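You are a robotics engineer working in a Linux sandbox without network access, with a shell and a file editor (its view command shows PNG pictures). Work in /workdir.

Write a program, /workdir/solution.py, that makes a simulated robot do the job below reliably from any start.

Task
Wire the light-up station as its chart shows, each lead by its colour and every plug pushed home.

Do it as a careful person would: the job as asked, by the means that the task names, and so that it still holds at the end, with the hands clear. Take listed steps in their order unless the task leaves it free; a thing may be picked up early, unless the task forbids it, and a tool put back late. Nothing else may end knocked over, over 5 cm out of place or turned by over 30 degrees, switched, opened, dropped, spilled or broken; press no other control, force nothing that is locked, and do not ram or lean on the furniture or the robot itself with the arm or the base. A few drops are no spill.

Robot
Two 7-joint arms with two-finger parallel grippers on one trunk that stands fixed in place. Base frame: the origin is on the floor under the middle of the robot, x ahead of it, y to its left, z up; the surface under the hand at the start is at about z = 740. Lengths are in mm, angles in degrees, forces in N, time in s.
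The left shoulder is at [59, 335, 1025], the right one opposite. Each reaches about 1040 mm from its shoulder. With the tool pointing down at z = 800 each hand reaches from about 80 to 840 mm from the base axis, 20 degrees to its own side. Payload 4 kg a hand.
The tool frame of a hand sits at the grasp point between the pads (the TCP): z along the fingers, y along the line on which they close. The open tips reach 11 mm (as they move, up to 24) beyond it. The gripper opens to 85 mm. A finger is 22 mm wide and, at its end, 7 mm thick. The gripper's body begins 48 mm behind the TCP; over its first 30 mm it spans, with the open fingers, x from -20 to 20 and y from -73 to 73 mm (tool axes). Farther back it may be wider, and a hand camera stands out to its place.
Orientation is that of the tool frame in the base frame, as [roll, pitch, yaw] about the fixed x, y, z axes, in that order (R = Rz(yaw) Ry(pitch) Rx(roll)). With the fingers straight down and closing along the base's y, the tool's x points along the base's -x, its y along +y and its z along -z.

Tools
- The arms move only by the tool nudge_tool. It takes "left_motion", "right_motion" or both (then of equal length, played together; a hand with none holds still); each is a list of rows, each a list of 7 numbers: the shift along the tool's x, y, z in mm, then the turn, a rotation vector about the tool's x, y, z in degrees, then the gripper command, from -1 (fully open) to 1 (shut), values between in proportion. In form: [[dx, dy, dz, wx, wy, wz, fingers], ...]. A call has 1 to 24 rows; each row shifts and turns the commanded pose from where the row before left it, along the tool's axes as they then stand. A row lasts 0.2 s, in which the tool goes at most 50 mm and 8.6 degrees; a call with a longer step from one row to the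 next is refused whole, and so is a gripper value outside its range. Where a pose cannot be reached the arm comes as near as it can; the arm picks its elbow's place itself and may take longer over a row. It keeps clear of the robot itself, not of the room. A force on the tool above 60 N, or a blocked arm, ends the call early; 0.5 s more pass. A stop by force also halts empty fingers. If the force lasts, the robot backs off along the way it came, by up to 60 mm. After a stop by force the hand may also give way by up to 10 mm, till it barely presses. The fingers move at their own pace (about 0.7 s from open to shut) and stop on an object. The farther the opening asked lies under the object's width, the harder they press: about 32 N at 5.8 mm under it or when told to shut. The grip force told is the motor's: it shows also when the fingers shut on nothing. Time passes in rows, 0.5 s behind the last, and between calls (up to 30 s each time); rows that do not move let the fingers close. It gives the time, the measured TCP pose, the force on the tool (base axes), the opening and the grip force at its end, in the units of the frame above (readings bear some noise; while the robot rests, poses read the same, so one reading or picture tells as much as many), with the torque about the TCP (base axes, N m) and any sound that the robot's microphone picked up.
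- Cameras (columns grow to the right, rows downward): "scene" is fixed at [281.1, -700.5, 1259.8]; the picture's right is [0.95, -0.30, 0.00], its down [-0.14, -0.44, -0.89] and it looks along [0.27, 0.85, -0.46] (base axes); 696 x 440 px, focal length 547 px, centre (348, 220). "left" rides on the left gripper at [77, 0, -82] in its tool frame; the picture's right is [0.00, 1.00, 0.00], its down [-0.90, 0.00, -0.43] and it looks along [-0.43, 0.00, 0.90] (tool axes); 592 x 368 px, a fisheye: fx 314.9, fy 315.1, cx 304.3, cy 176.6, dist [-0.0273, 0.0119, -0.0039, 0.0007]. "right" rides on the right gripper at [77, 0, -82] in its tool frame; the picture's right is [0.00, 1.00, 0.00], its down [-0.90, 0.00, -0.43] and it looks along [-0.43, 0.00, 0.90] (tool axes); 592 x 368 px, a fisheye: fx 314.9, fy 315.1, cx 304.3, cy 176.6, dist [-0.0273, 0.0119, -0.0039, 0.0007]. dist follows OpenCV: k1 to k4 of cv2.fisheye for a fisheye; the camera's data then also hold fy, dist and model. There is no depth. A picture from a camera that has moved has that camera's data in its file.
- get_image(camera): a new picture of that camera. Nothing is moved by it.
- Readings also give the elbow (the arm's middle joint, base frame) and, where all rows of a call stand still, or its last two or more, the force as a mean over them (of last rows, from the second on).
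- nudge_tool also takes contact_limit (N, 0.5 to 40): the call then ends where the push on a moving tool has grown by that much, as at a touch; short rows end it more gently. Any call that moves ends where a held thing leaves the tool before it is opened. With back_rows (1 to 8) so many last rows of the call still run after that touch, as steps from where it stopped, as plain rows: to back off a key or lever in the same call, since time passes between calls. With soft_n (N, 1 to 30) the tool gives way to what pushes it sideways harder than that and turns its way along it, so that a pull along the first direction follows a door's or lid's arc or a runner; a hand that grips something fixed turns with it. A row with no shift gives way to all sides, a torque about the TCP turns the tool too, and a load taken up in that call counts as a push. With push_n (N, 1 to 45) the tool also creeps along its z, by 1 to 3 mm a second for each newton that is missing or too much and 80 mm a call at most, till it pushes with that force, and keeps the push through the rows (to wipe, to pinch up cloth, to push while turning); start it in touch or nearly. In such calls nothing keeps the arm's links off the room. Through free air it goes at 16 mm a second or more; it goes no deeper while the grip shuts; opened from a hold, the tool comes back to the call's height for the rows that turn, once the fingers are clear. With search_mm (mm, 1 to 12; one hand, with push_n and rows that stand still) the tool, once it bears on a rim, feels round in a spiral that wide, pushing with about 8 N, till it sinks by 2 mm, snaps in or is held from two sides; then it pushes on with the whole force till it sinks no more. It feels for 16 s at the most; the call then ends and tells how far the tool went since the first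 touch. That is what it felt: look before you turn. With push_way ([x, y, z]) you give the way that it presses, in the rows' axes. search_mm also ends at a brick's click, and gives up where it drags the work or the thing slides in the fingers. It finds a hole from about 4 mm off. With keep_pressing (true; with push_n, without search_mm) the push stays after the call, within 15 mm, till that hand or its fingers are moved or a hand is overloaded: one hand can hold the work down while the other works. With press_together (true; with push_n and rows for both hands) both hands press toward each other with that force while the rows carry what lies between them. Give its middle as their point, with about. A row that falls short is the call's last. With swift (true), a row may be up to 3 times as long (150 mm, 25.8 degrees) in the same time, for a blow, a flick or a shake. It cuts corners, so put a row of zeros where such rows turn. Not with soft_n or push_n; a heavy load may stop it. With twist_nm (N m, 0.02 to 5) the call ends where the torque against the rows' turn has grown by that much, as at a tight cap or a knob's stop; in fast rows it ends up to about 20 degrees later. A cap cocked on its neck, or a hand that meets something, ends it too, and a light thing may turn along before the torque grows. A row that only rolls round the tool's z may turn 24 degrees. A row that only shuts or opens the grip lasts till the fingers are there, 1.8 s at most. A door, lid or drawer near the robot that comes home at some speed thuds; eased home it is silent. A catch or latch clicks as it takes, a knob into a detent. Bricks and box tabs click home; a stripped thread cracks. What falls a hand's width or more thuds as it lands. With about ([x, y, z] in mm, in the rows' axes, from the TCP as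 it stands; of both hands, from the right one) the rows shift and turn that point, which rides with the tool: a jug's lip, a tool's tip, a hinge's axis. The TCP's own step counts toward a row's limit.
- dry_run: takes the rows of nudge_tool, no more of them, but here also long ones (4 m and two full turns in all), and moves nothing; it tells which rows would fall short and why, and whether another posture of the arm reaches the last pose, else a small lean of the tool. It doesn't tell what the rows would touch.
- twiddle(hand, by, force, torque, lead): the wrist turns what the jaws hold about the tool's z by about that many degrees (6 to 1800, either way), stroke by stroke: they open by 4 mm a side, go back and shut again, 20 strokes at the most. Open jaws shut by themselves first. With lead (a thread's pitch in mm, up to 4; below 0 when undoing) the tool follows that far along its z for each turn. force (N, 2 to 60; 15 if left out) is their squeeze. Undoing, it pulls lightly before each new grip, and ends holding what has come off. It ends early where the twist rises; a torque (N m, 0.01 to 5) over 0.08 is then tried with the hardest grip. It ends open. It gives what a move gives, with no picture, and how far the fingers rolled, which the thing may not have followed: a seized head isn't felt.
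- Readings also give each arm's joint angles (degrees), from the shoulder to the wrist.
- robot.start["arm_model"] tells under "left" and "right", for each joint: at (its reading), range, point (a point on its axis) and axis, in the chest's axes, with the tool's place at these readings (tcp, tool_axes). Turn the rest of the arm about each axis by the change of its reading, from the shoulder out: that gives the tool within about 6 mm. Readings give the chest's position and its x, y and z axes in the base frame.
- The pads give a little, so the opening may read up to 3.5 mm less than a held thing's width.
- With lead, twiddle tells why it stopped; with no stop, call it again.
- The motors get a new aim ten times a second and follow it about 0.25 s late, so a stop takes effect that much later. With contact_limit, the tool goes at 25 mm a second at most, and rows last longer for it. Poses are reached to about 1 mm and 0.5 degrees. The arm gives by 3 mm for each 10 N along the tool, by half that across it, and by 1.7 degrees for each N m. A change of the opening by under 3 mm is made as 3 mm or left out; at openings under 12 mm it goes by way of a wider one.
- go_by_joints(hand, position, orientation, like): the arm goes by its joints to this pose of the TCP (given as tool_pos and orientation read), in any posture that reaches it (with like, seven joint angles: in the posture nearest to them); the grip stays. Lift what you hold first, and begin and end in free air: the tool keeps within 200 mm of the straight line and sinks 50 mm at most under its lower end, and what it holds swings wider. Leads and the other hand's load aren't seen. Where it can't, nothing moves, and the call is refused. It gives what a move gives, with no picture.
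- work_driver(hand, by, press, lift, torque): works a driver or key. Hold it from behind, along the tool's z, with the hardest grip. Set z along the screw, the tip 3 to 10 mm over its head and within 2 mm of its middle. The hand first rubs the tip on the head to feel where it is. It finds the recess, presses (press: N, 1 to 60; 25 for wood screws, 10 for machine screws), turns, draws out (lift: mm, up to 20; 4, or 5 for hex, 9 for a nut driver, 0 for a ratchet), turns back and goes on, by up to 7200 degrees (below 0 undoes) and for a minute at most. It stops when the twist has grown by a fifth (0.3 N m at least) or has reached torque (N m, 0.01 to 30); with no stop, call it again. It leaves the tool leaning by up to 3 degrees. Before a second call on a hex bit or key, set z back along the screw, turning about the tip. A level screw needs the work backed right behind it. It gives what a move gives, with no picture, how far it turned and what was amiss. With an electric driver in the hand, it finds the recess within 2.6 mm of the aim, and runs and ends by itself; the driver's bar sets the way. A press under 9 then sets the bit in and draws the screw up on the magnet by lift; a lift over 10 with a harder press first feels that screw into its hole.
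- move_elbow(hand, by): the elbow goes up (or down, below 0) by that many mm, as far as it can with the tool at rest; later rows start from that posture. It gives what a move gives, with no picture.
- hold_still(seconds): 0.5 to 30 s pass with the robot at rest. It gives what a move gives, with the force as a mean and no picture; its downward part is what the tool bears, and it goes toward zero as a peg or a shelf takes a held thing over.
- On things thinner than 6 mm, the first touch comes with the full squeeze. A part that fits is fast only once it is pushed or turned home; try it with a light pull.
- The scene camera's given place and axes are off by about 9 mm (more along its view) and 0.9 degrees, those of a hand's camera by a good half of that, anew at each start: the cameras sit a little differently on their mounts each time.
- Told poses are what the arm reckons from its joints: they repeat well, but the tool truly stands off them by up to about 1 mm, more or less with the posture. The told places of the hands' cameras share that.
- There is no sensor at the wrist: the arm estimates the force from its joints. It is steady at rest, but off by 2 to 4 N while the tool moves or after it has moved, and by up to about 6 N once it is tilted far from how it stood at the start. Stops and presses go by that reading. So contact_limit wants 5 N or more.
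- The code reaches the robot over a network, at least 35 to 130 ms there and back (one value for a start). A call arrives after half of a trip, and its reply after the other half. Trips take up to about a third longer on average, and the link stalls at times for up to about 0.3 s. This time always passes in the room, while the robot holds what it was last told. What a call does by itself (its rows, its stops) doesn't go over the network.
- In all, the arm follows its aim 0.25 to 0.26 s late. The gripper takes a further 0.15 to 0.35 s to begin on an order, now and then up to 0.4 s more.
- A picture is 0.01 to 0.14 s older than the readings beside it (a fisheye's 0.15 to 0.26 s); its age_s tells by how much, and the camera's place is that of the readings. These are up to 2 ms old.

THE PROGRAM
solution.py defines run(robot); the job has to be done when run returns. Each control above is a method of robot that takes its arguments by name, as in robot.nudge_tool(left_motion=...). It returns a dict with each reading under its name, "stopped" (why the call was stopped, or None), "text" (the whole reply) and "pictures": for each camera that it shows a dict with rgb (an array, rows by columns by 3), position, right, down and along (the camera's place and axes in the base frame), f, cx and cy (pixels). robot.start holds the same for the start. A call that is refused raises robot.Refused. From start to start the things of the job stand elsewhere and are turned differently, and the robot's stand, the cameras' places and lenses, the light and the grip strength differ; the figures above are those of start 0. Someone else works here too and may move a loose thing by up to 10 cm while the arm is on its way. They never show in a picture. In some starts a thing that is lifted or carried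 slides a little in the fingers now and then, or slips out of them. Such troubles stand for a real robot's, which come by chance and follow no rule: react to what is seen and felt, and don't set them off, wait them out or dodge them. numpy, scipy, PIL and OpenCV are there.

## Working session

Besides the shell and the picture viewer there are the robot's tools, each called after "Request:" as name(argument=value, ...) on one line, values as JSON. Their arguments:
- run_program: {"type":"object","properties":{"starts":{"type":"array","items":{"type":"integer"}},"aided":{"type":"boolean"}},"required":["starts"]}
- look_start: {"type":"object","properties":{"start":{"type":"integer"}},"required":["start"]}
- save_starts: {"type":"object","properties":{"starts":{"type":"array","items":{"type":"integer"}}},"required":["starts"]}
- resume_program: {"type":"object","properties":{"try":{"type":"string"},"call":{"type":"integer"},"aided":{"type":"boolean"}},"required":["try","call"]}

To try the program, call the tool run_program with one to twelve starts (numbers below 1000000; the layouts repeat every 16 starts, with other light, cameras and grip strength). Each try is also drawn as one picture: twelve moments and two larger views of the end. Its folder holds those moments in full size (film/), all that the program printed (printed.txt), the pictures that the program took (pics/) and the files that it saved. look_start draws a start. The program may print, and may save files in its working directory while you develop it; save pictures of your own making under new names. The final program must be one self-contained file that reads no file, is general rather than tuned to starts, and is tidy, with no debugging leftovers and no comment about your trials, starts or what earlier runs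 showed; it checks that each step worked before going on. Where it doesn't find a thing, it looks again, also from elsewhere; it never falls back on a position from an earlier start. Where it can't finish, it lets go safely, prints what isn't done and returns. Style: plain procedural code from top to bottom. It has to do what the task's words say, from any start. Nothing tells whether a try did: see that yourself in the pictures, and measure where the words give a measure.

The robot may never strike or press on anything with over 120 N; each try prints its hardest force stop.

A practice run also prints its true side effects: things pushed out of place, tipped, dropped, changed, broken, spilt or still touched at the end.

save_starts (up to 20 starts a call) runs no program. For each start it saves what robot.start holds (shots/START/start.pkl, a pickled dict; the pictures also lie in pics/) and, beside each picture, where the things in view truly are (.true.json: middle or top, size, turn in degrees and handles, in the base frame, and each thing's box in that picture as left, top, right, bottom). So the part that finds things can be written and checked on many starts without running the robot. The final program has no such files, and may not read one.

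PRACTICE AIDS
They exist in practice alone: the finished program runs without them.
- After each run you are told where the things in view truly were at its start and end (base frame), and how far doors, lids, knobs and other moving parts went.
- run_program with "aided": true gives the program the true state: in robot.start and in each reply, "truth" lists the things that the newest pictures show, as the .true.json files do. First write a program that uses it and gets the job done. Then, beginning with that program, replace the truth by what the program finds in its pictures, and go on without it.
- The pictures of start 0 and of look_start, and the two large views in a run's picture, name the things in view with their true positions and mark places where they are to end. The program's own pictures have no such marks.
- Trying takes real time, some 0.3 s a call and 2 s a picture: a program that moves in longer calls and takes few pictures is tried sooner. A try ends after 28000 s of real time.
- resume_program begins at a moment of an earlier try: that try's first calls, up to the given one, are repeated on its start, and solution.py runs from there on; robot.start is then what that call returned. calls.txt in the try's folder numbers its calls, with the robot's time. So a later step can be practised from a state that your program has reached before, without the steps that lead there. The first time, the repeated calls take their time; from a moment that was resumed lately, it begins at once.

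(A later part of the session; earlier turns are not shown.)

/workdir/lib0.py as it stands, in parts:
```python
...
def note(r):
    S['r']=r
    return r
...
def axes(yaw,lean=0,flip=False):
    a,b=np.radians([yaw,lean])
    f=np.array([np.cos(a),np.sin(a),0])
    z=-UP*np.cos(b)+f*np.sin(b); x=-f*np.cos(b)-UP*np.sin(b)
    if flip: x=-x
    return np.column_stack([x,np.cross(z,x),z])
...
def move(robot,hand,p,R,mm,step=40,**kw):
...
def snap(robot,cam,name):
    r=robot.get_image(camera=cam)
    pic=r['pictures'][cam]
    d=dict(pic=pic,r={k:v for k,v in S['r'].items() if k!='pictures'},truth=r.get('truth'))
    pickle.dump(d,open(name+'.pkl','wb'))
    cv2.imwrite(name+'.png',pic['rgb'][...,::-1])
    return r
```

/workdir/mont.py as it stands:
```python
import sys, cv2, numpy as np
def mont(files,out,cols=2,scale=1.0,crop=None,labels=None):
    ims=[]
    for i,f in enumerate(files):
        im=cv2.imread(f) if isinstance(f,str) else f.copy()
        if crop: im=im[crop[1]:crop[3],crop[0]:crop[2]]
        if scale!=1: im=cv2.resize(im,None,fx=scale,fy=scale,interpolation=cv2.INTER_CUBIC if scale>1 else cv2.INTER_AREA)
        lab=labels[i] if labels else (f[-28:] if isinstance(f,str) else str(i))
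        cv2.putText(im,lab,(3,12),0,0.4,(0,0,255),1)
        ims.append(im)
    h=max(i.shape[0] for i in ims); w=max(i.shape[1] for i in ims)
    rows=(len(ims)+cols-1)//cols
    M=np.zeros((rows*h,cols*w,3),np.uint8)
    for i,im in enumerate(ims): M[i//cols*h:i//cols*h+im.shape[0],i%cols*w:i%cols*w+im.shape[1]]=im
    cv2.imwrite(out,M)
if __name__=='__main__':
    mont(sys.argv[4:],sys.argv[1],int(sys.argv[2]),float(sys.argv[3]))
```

View /workdir/v/a.png

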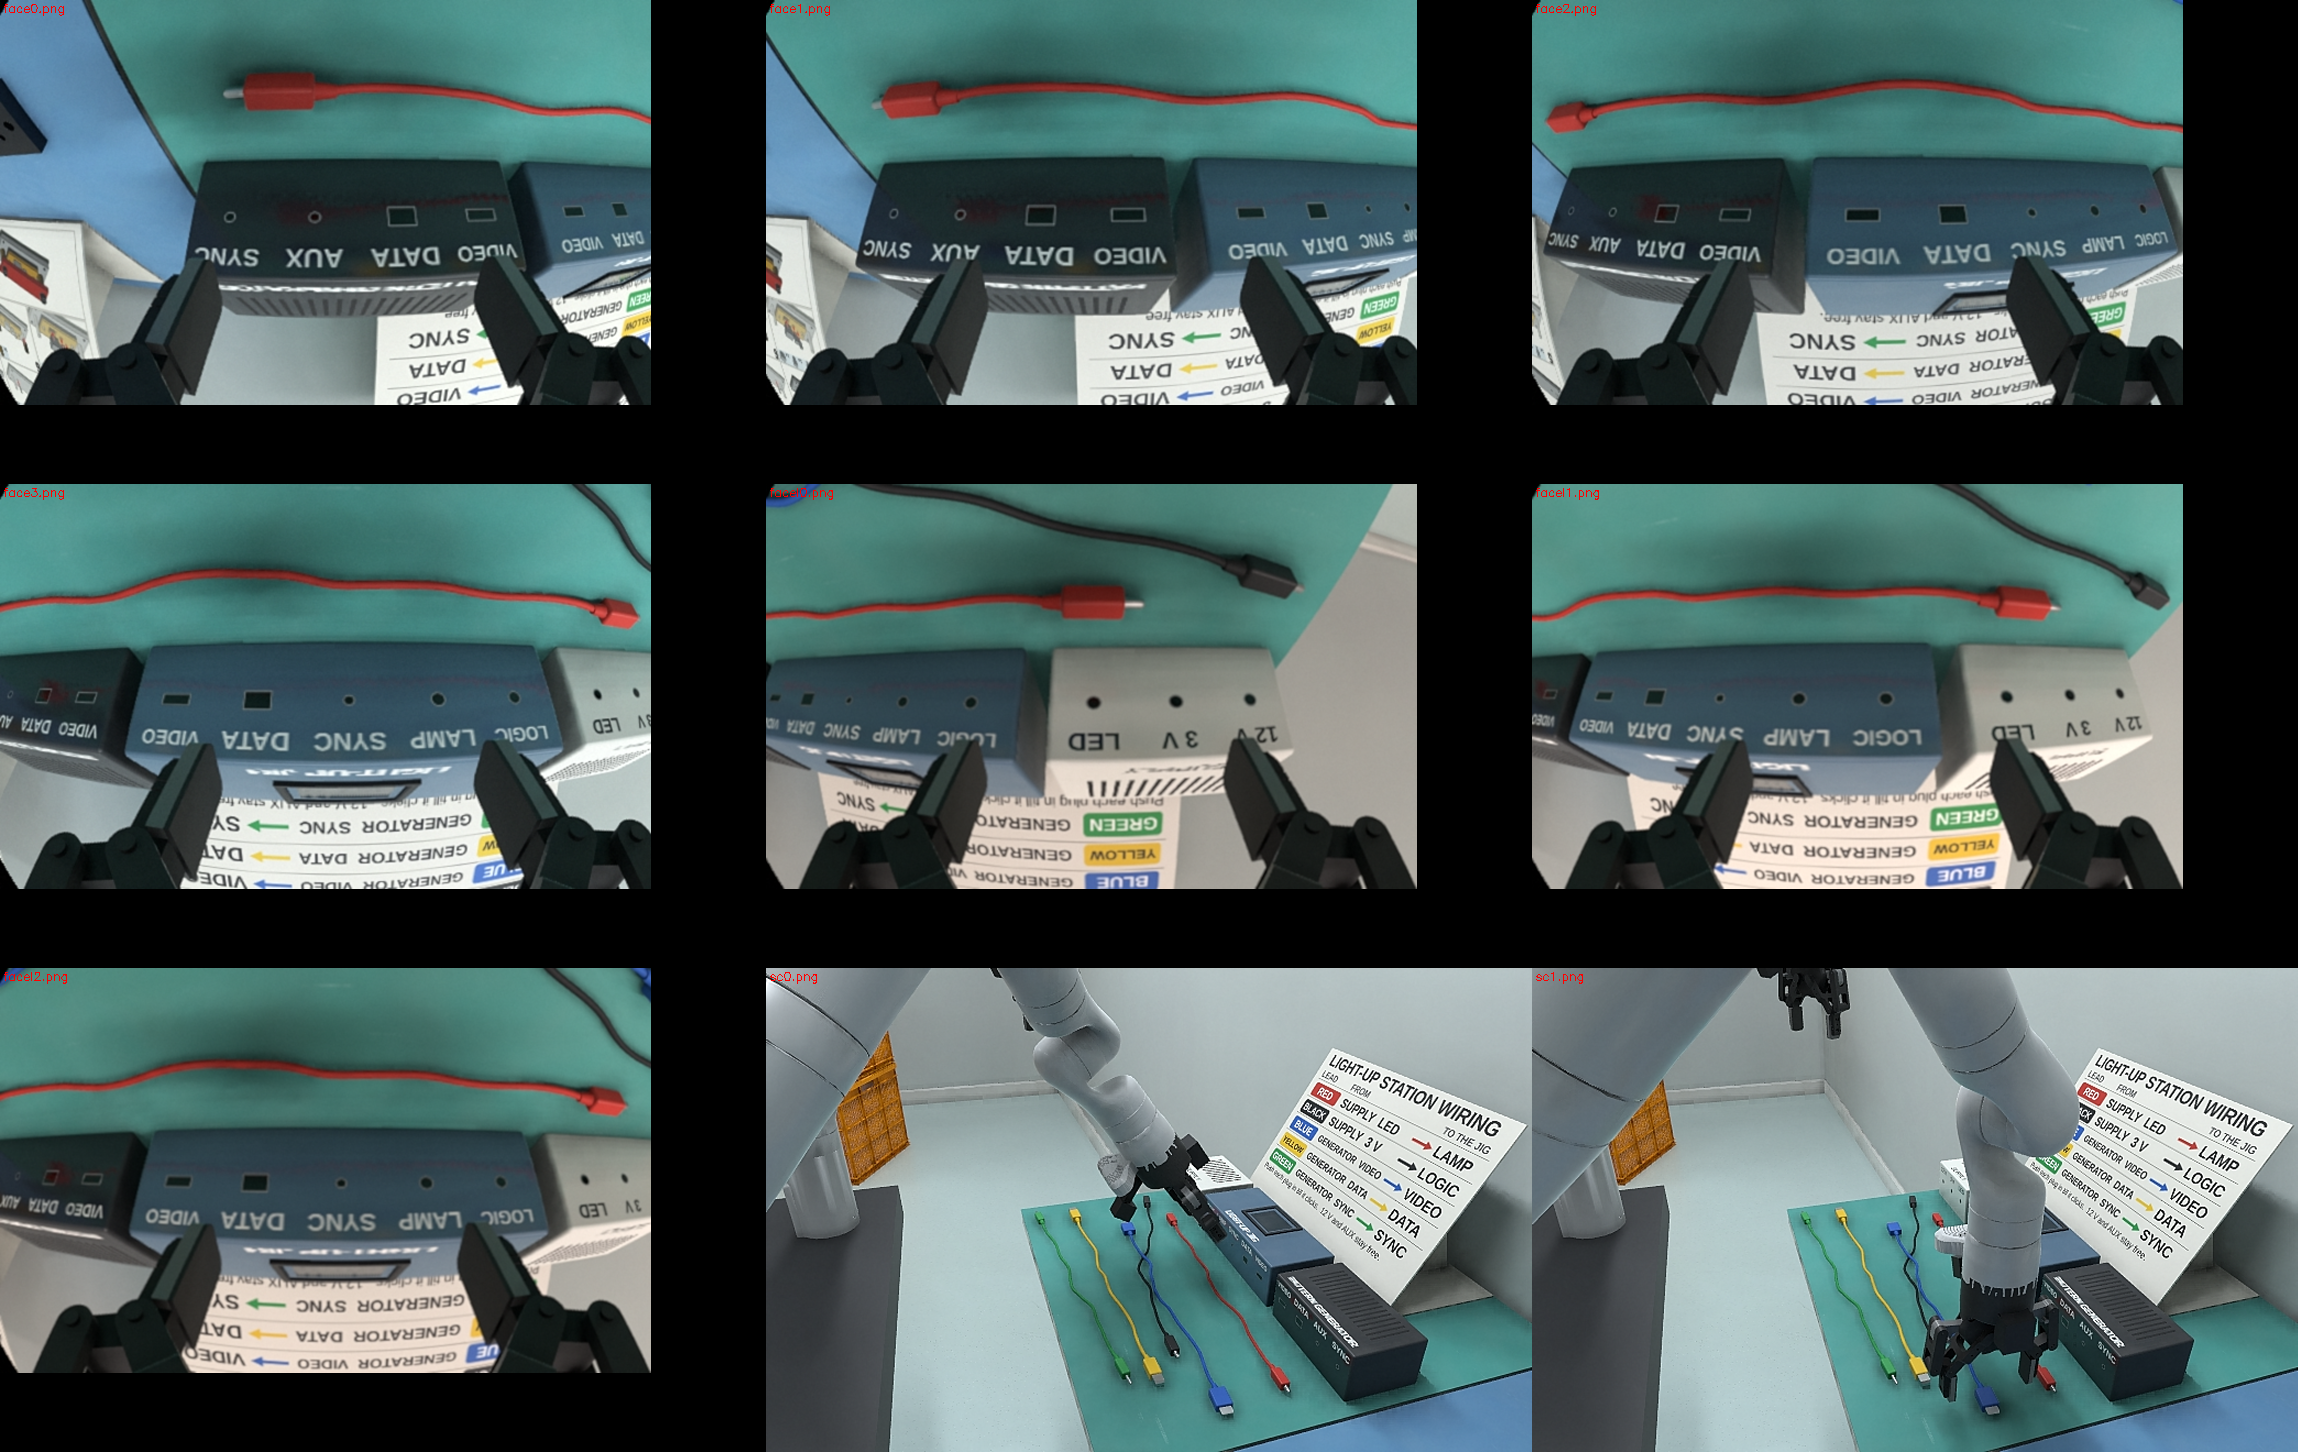

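View /workdir/v/b.png

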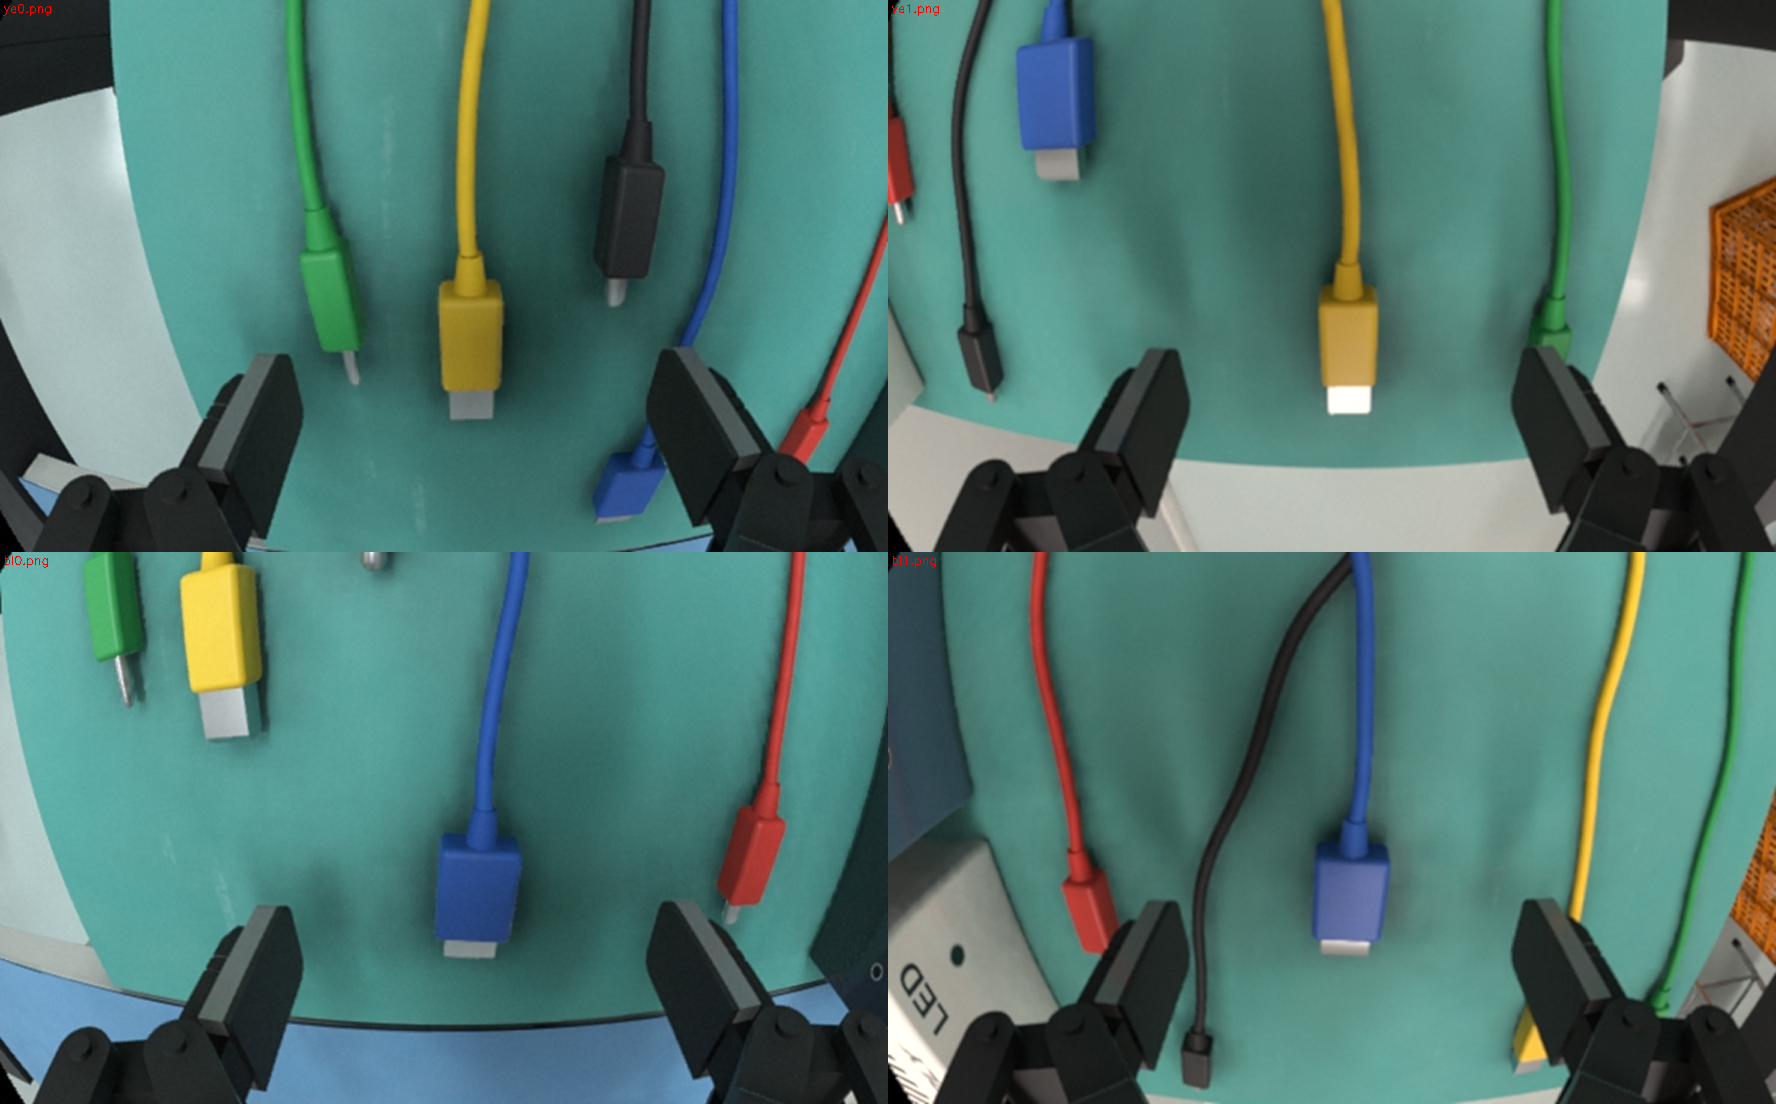

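```bash
cd /workdir; python3 - <<'E'
import pickle,glob,numpy as np
from scipy.spatial.transform import Rotation as Rot
np.set_printoptions(precision=3,suppress=True,linewidth=200)
for f in sorted(glob.glob('runs/002_start0/*.pkl')):
    if '/sc' in f: continue
    d=pickle.load(open(f,'rb')); p=d['pic']; r=d['r']
    h='left' if ('facel' in f or f[-5]=='1' and 'face' not in f) else 'right'
    t=np.array(r[h+'_tool_pos']);R=Rot.from_euler('xyz',r[h+'_orientation'],degrees=True).as_matrix()
    print(f[-10:],h,R.T@(p['position']-t),R.T@p['right'],R.T@p['along'],p['age_s'],p['position'])
for s in range(16):
    r=pickle.load(open(f'shots/{s}/start.pkl','rb'))
    for h in ['left','right']:
        p=r['pictures'][h]
        t=np.array(r[h+'_tool_pos']);R=Rot.from_euler('xyz',r[h+'_orientation'],degrees=True).as_matrix()
        print(s,h,R.T@(p['position']-t),R.T@p['right'],R.T@p['along'],p['f'],p['fy'],p['cx'],p['cy'],p['dist'],p['rgb'].shape)
E
python3 mont.py v/a.png 4 0.8 shots/{6,7,8,9,10,11,12,13,14,15}/pics/000_{left,right}.png
```

```text
t0/bl0.pkl right [ 77.202   0.735 -82.205] [-0.  1. -0.] [-0.433  0.     0.901] 0.19 [ 528.2 -157.8  856.6]
t0/bl1.pkl left [ 76.7    0.15 -81.2 ] [0.    1.    0.001] [-0.427 -0.001  0.904] 0.213 [536.8  88.5 856.2]
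/face0.pkl right [ 76.012   0.51  -81.448] [0.001 1.    0.002] [-0.43  -0.001  0.903] 0.196 [ 500.6 -199.3  852.9]
/face1.pkl right [ 75.923   0.49  -81.57 ] [0.001 1.    0.002] [-0.429 -0.001  0.903] 0.175 [ 500.9 -139.2  852.5]
/face2.pkl right [ 75.593   0.132 -81.484] [0.001 1.    0.003] [-0.43  -0.002  0.903] 0.179 [501.3 -60.3 853.5]
/face3.pkl right [ 76.147   0.79  -81.53 ] [0.001 1.    0.002] [-0.431 -0.001  0.902] 0.173 [501.1  20.3 853.3]
facel0.pkl left [ 77.122  -0.064 -81.391] [0.001 1.    0.003] [-0.43  -0.003  0.903] 0.2 [499.4 179.6 852.4]
facel1.pkl left [ 77.51    0.084 -81.365] [0.001 1.    0.003] [-0.43  -0.002  0.903] 0.219 [500.  101.5 852.7]
facel2.pkl left [ 77.456   0.209 -81.227] [0.001 1.    0.001] [-0.43  -0.001  0.903] 0.203 [499.4  20.2 852.4]
t0/ye0.pkl right [ 76.817   0.723 -81.77 ] [-0.     1.     0.001] [-0.432 -0.001  0.902] 0.189 [471.4 -91.6 856.1]
t0/ye1.pkl left [ 76.802   0.036 -80.8  ] [-0.001  1.    -0.002] [-0.428  0.001  0.904] 0.196 [461.9 160.3 855.1]
0 left [ 77.158   0.    -81.235] [-0.001  1.     0.002] [-0.429 -0.002  0.903] 314.9 315.1 304.3 176.6 [-0.027  0.012 -0.004  0.001] (368, 592, 3)
0 right [ 76.2   0.6 -81.8] [-0.002  1.     0.002] [-0.43  -0.002  0.903] 314.9 315.1 304.3 176.6 [-0.027  0.012 -0.004  0.001] (368, 592, 3)
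1 left [ 76.5  -0.1 -81. ] [0.002 1.    0.001] [-0.429 -0.     0.903] 314.9 315.1 304.3 176.6 [-0.027  0.012 -0.004  0.001] (368, 592, 3)
1 right [ 77.857  -0.4   -82.036] [-0.     1.     0.001] [-0.429 -0.001  0.903] 314.9 315.1 304.3 176.6 [-0.027  0.012 -0.004  0.001] (368, 592, 3)
2 left [ 76.958   0.293 -81.035] [-0.001  1.    -0.   ] [-0.43  -0.     0.903] 314.9 315.1 304.3 176.6 [-0.027  0.012 -0.004  0.001] (368, 592, 3)
2 right [ 76.4  -0.7 -81.7] [-0.001  1.    -0.001] [-0.432  0.001  0.902] 314.9 315.1 304.3 176.6 [-0.027  0.012 -0.004  0.001] (368, 592, 3)
3 left [ 76.6     0.034 -81.   ] [0.001 1.    0.   ] [-0.43   0.     0.903] 314.9 315.1 304.3 176.6 [-0.027  0.012 -0.004  0.001] (368, 592, 3)
3 right [ 76.5  -1.  -81.9] [0.    1.    0.001] [-0.429 -0.     0.903] 314.9 315.1 304.3 176.6 [-0.027  0.012 -0.004  0.001] (368, 592, 3)
4 left [ 77.    0.1 -81.3] [0.001 1.    0.001] [-0.43  -0.     0.903] 314.9 315.1 304.3 176.6 [-0.027  0.012 -0.004  0.001] (368, 592, 3)
4 right [ 76.    0.2 -82. ] [0.001 1.    0.   ] [-0.429  0.     0.903] 314.9 315.1 304.3 176.6 [-0.027  0.012 -0.004  0.001] (368, 592, 3)
5 left [ 76.959   0.059 -81.035] [ 0.  1. -0.] [-0.431  0.     0.903] 314.9 315.1 304.3 176.6 [-0.027  0.012 -0.004  0.001] (368, 592, 3)
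5 right [ 76.257  -0.4   -81.933] [-0.001  1.     0.   ] [-0.431 -0.001  0.902] 314.9 315.1 304.3 176.6 [-0.027  0.012 -0.004  0.001] (368, 592, 3)
6 left [ 76.742  -0.266 -80.766] [ 0.001  1.    -0.   ] [-0.43   0.001  0.903] 314.9 315.1 304.3 176.6 [-0.027  0.012 -0.004  0.001] (368, 592, 3)
6 right [ 77.4     0.357 -82.001] [ 0.002  1.    -0.   ] [-0.43   0.001  0.903] 314.9 315.1 304.3 176.6 [-0.027  0.012 -0.004  0.001] (368, 592, 3)
7 left [ 77.401  -0.265 -81.3  ] [-0.001  1.     0.002] [-0.431 -0.002  0.902] 314.9 315.1 304.3 176.6 [-0.027  0.012 -0.004  0.001] (368, 592, 3)
7 right [ 76.9   0.9 -81.9] [-0.     1.     0.001] [-0.431 -0.001  0.902] 314.9 315.1 304.3 176.6 [-0.027  0.012 -0.004  0.001] (368, 592, 3)
8 left [ 76.799   0.492 -81.201] [-0.001  1.    -0.001] [-0.43   0.     0.903] 314.9 315.1 304.3 176.6 [-0.027  0.012 -0.004  0.001] (368, 592, 3)
8 right [ 76.043  -0.432 -82.067] [-0.  1.  0.] [-0.43  -0.     0.903] 314.9 315.1 304.3 176.6 [-0.027  0.012 -0.004  0.001] (368, 592, 3)
9 left [ 76.7     0.134 -81.6  ] [0.    1.    0.001] [-0.43  -0.001  0.903] 314.9 315.1 304.3 176.6 [-0.027  0.012 -0.004  0.001] (368, 592, 3)
9 right [ 77.457   0.357 -81.936] [0.001 1.    0.001] [-0.429 -0.     0.903] 314.9 315.1 304.3 176.6 [-0.027  0.012 -0.004  0.001] (368, 592, 3)
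10 left [ 77.     -0.166 -81.5  ] [0. 1. 0.] [-0.43  -0.     0.903] 314.9 315.1 304.3 176.6 [-0.027  0.012 -0.004  0.001] (368, 592, 3)
10 right [ 77.6     0.343 -81.8  ] [0.001 1.    0.   ] [-0.43   0.     0.903] 314.9 315.1 304.3 176.6 [-0.027  0.012 -0.004  0.001] (368, 592, 3)
11 left [ 77.559  -0.306 -81.035] [-0.     1.    -0.001] [-0.43   0.001  0.903] 314.9 315.1 304.3 176.6 [-0.027  0.012 -0.004  0.001] (368, 592, 3)
11 right [ 77.4     0.207 -81.6  ] [ 0.  1. -0.] [-0.431  0.     0.903] 314.9 315.1 304.3 176.6 [-0.027  0.012 -0.004  0.001] (368, 592, 3)
12 left [ 76.459   0.066 -81.034] [0.001 1.    0.001] [-0.431 -0.001  0.902] 314.9 315.1 304.3 176.6 [-0.027  0.012 -0.004  0.001] (368, 592, 3)
12 right [ 77.501  -0.565 -82.2  ] [0.    1.    0.001] [-0.43  -0.001  0.903] 314.9 315.1 304.3 176.6 [-0.027  0.012 -0.004  0.001] (368, 592, 3)
13 left [ 76.7  -0.3 -81.3] [-0.001  1.    -0.001] [-0.431  0.     0.902] 314.9 315.1 304.3 176.6 [-0.027  0.012 -0.004  0.001] (368, 592, 3)
13 right [ 77.857  -0.6   -81.936] [-0.001  1.    -0.   ] [-0.431 -0.     0.902] 314.9 315.1 304.3 176.6 [-0.027  0.012 -0.004  0.001] (368, 592, 3)
14 left [ 77.1    -0.065 -80.8  ] [-0.     1.     0.001] [-0.431 -0.001  0.902] 314.9 315.1 304.3 176.6 [-0.027  0.012 -0.004  0.001] (368, 592, 3)
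14 right [ 76.557   0.6   -81.934] [0.001 1.    0.001] [-0.431 -0.001  0.902] 314.9 315.1 304.3 176.6 [-0.027  0.012 -0.004  0.001] (368, 592, 3)
15 left [ 76.9  -0.4 -81. ] [ 0.     1.    -0.001] [-0.431  0.001  0.902] 314.9 315.1 304.3 176.6 [-0.027  0.012 -0.004  0.001] (368, 592, 3)
15 right [ 76.657   0.743 -81.833] [-0.001  1.    -0.001] [-0.43   0.001  0.903] 314.9 315.1 304.3 176.6 [-0.027  0.012 -0.004  0.001] (368, 592, 3)
```

View /workdir/v/a.png

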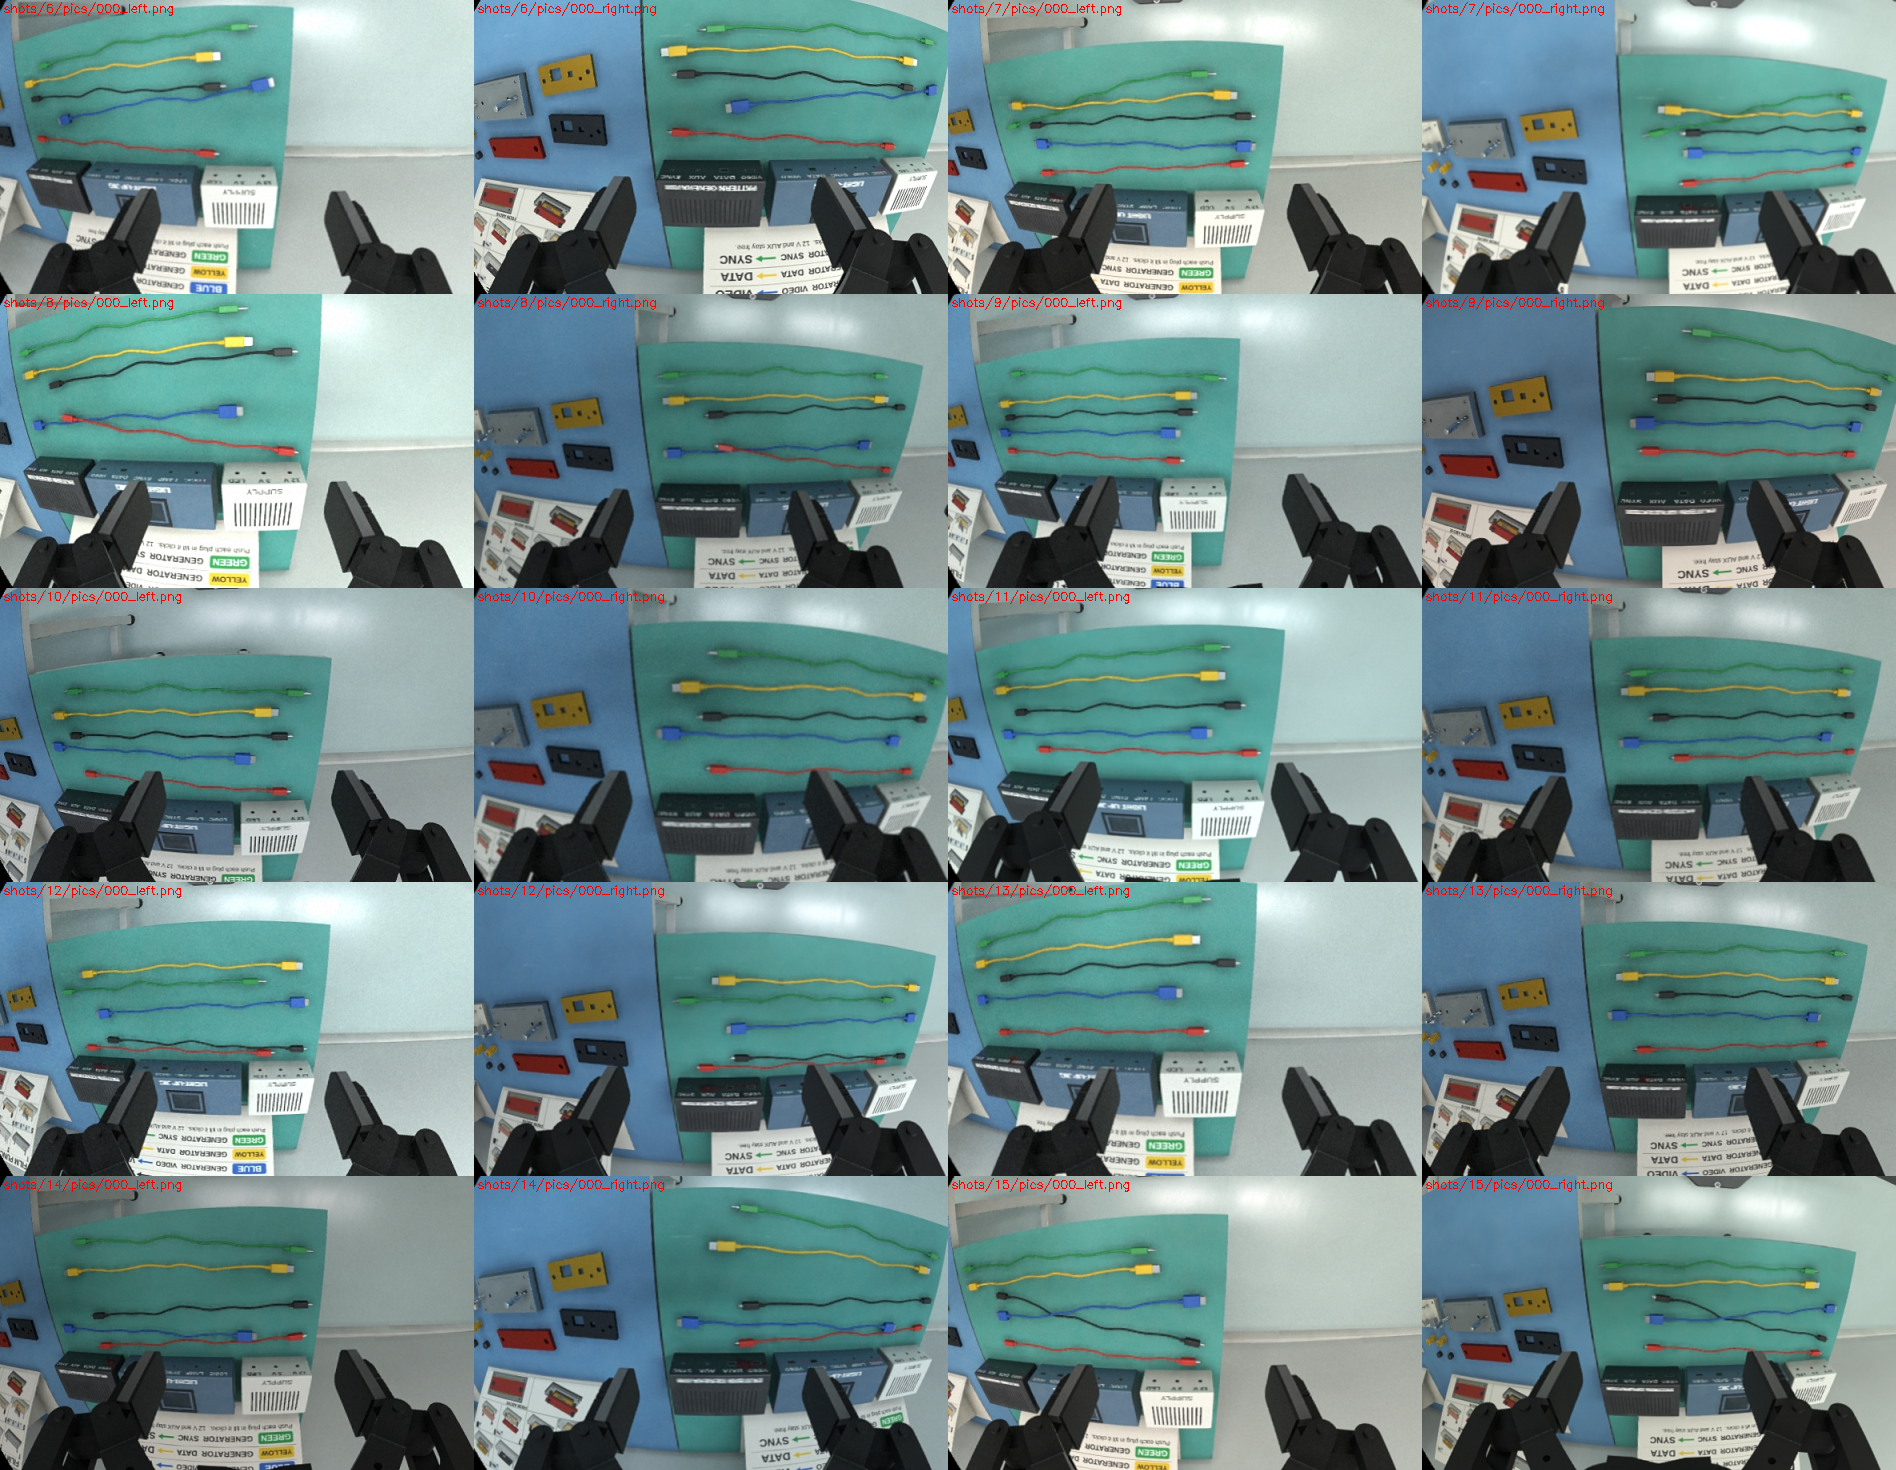

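```bash
cd /workdir; cat > cam.py <<'E'
import numpy as np, cv2, pickle
from scipy.spatial.transform import Rotation as Rot
def campose(p):
    R=np.column_stack([p['right'],p['down'],p['along']]).astype(float)
    u,_,v=np.linalg.svd(R)
    return np.array(p['position'],float),u@v
def proj(p,X,pose=None):
    t,R=pose or campose(p)
    c=(np.asarray(X,float)-t)@R
    if 'dist' in p:
        r=np.hypot(c[...,0],c[...,1])+1e-12
        th=np.arctan2(r,c[...,2]); k=p['dist']; t2=th*th
        s=th*(1+t2*(k[0]+t2*(k[1]+t2*(k[2]+t2*k[3]))))/r
    else: s=1/c[...,2]
    return np.stack([p['cx']+p['f']*s*c[...,0],p['cy']+p.get('fy',p['f'])*s*c[...,1]],-1)
def ray(p,uv,pose=None):
    t,R=pose or campose(p)
    uv=np.asarray(uv,float)
    x=(uv[...,0]-p['cx'])/p['f'];y=(uv[...,1]-p['cy'])/p.get('fy',p['f'])
    if 'dist' in p:
        d=np.hypot(x,y)+1e-12; th=d.copy();k=p['dist']
        for _ in range(8):
            t2=th*th; th=d/(1+t2*(k[0]+t2*(k[1]+t2*(k[2]+t2*k[3]))))
        c=np.stack([x/d*np.sin(th),y/d*np.sin(th),np.cos(th)],-1)
    else:
        c=np.stack([x,y,np.ones_like(x)],-1); c/=np.linalg.norm(c,axis=-1,keepdims=True)
    return t,c@R.T
def rect(p,o,eu,ev,us,vs,pose=None,interp=cv2.INTER_CUBIC):
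    U,V=np.meshgrid(us,vs)
    X=np.asarray(o,float)+U[...,None]*np.asarray(eu,float)+V[...,None]*np.asarray(ev,float)
    uv=proj(p,X,pose).astype(np.float32)
    return cv2.remap(np.ascontiguousarray(p['rgb']),uv[...,0],uv[...,1],interp)
def tri(obs):
    A=np.zeros((3,3));b=np.zeros(3)
    for t,d in obs:
        M=np.eye(3)-np.outer(d,d);A+=M;b+=M@t
    return np.linalg.solve(A,b)
def load(f): return pickle.load(open(f,'rb'))
E
python3 - <<'E'
from cam import *
from mont import mont
np.set_printoptions(precision=1,suppress=True,linewidth=200)
D={n:load(f'runs/002_start0/{n}.pkl')['pic'] for n in 'face0 face1 face2 face3 facel0 facel1 facel2'.split()}
def T(*a):
    return tri([ray(D[n],np.array(uv)/1.1) for n,uv in a])
print(T(('face0',(481,215)),('face1',(1128-766,215)),('face2',(1735-1532,215))))
print(T(('face0',(230,217)),('face1',(893-766,214)),('face2',(1571-1532,211))))
print(T(('face1',(1251-766,213)),('face2',(1863-1532,215)),('face3',(177,699-484))))
print(T(('face2',(2095-1532,211)),('face3',(438,699-484))))
print(T(('facel0',(1093-766,703-484)),('facel1',(2007-1532,697-484)),('facel2',(585,1181-968))))
print(T(('facel0',(971-766,703-484)),('facel1',(1886-1532,699-484)),('facel2',(500,1182-968))))
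ims=[rect(D[n],[675,0,740],[0,-1,0],[0,0,-1],np.arange(-270,280,0.3),np.arange(-75,5,0.3))[...,::-1] for n in D]
mont(ims,'v/a.png',1)
E
```

```text
[ 648.4 -125.9  781.4]
[ 647.1 -250.6  783. ]
[650.8 -61.7 780.3]
[652.4  72.2 779.1]
[655.9 176.  776.1]
[656.6 110.9 775.9]
```

View /workdir/v/a.png

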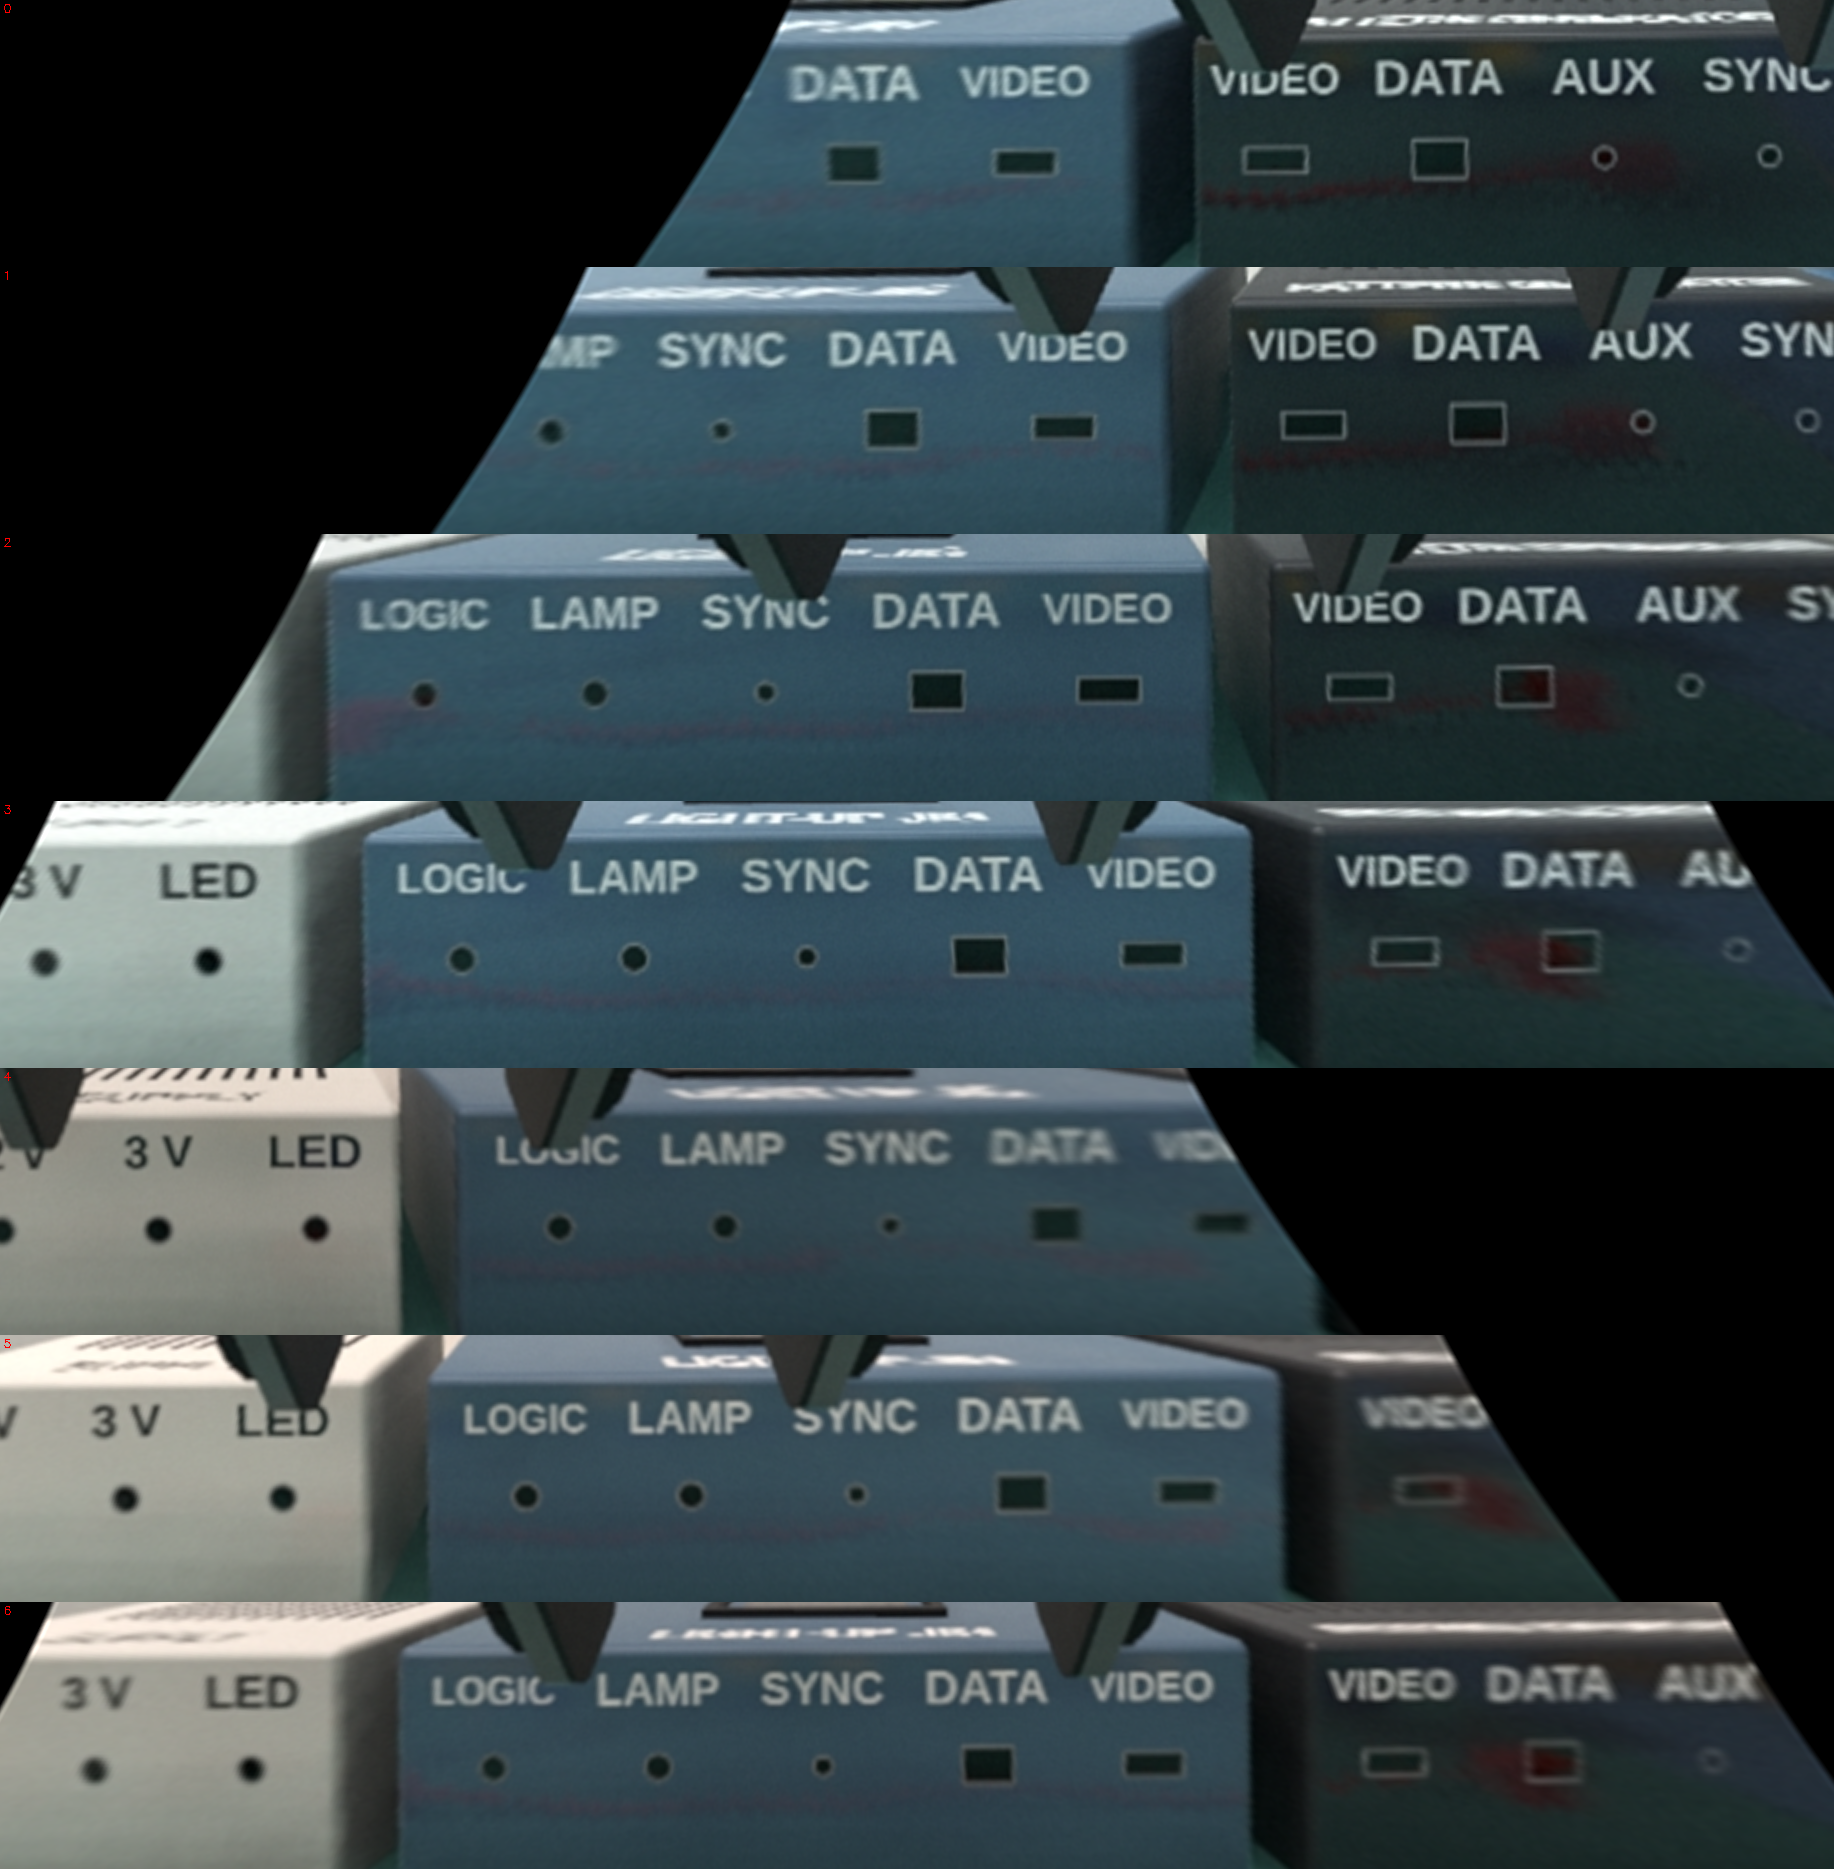

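```bash
cd /workdir; cat lib0.py > solution.py; cat >> solution.py <<'E'
import io, contextlib
def run(robot):
    note(robot.start)
    with contextlib.redirect_stdout(io.StringIO()) as f:
      for hand,s in (('left',1),('right',-1)):
        move(robot,hand,[420,330*s,1000],axes(30*s),85)
      for hand,s in (('left',1),('right',-1)):
        k=0
        for p,yaw,lean in [([540,130,960],0,0),([600,180,835],0,30),([600,90,835],0,30),([600,0,835],0,30),([600,-40,835],25,25),([600,200,835],-15,20),([620,120,840],35,15),([640,100,860],0,0),([570,100,810],0,30)]:
            move(robot,hand,[p[0],p[1]*s,p[2]],axes(yaw*s,lean),85)
            note(robot.hold_still(seconds=0.5))
            snap(robot,hand,f'{hand}{k}'); k+=1
        move(robot,hand,[550,200*s,900],axes(90*s),85)
        move(robot,hand,[420,330*s,1000],axes(30*s),85)
    open('log.txt','w').write(f.getvalue())
    print([l for l in f.getvalue().splitlines() if 'STOP' in l])
E
```

```text
(no output)
```

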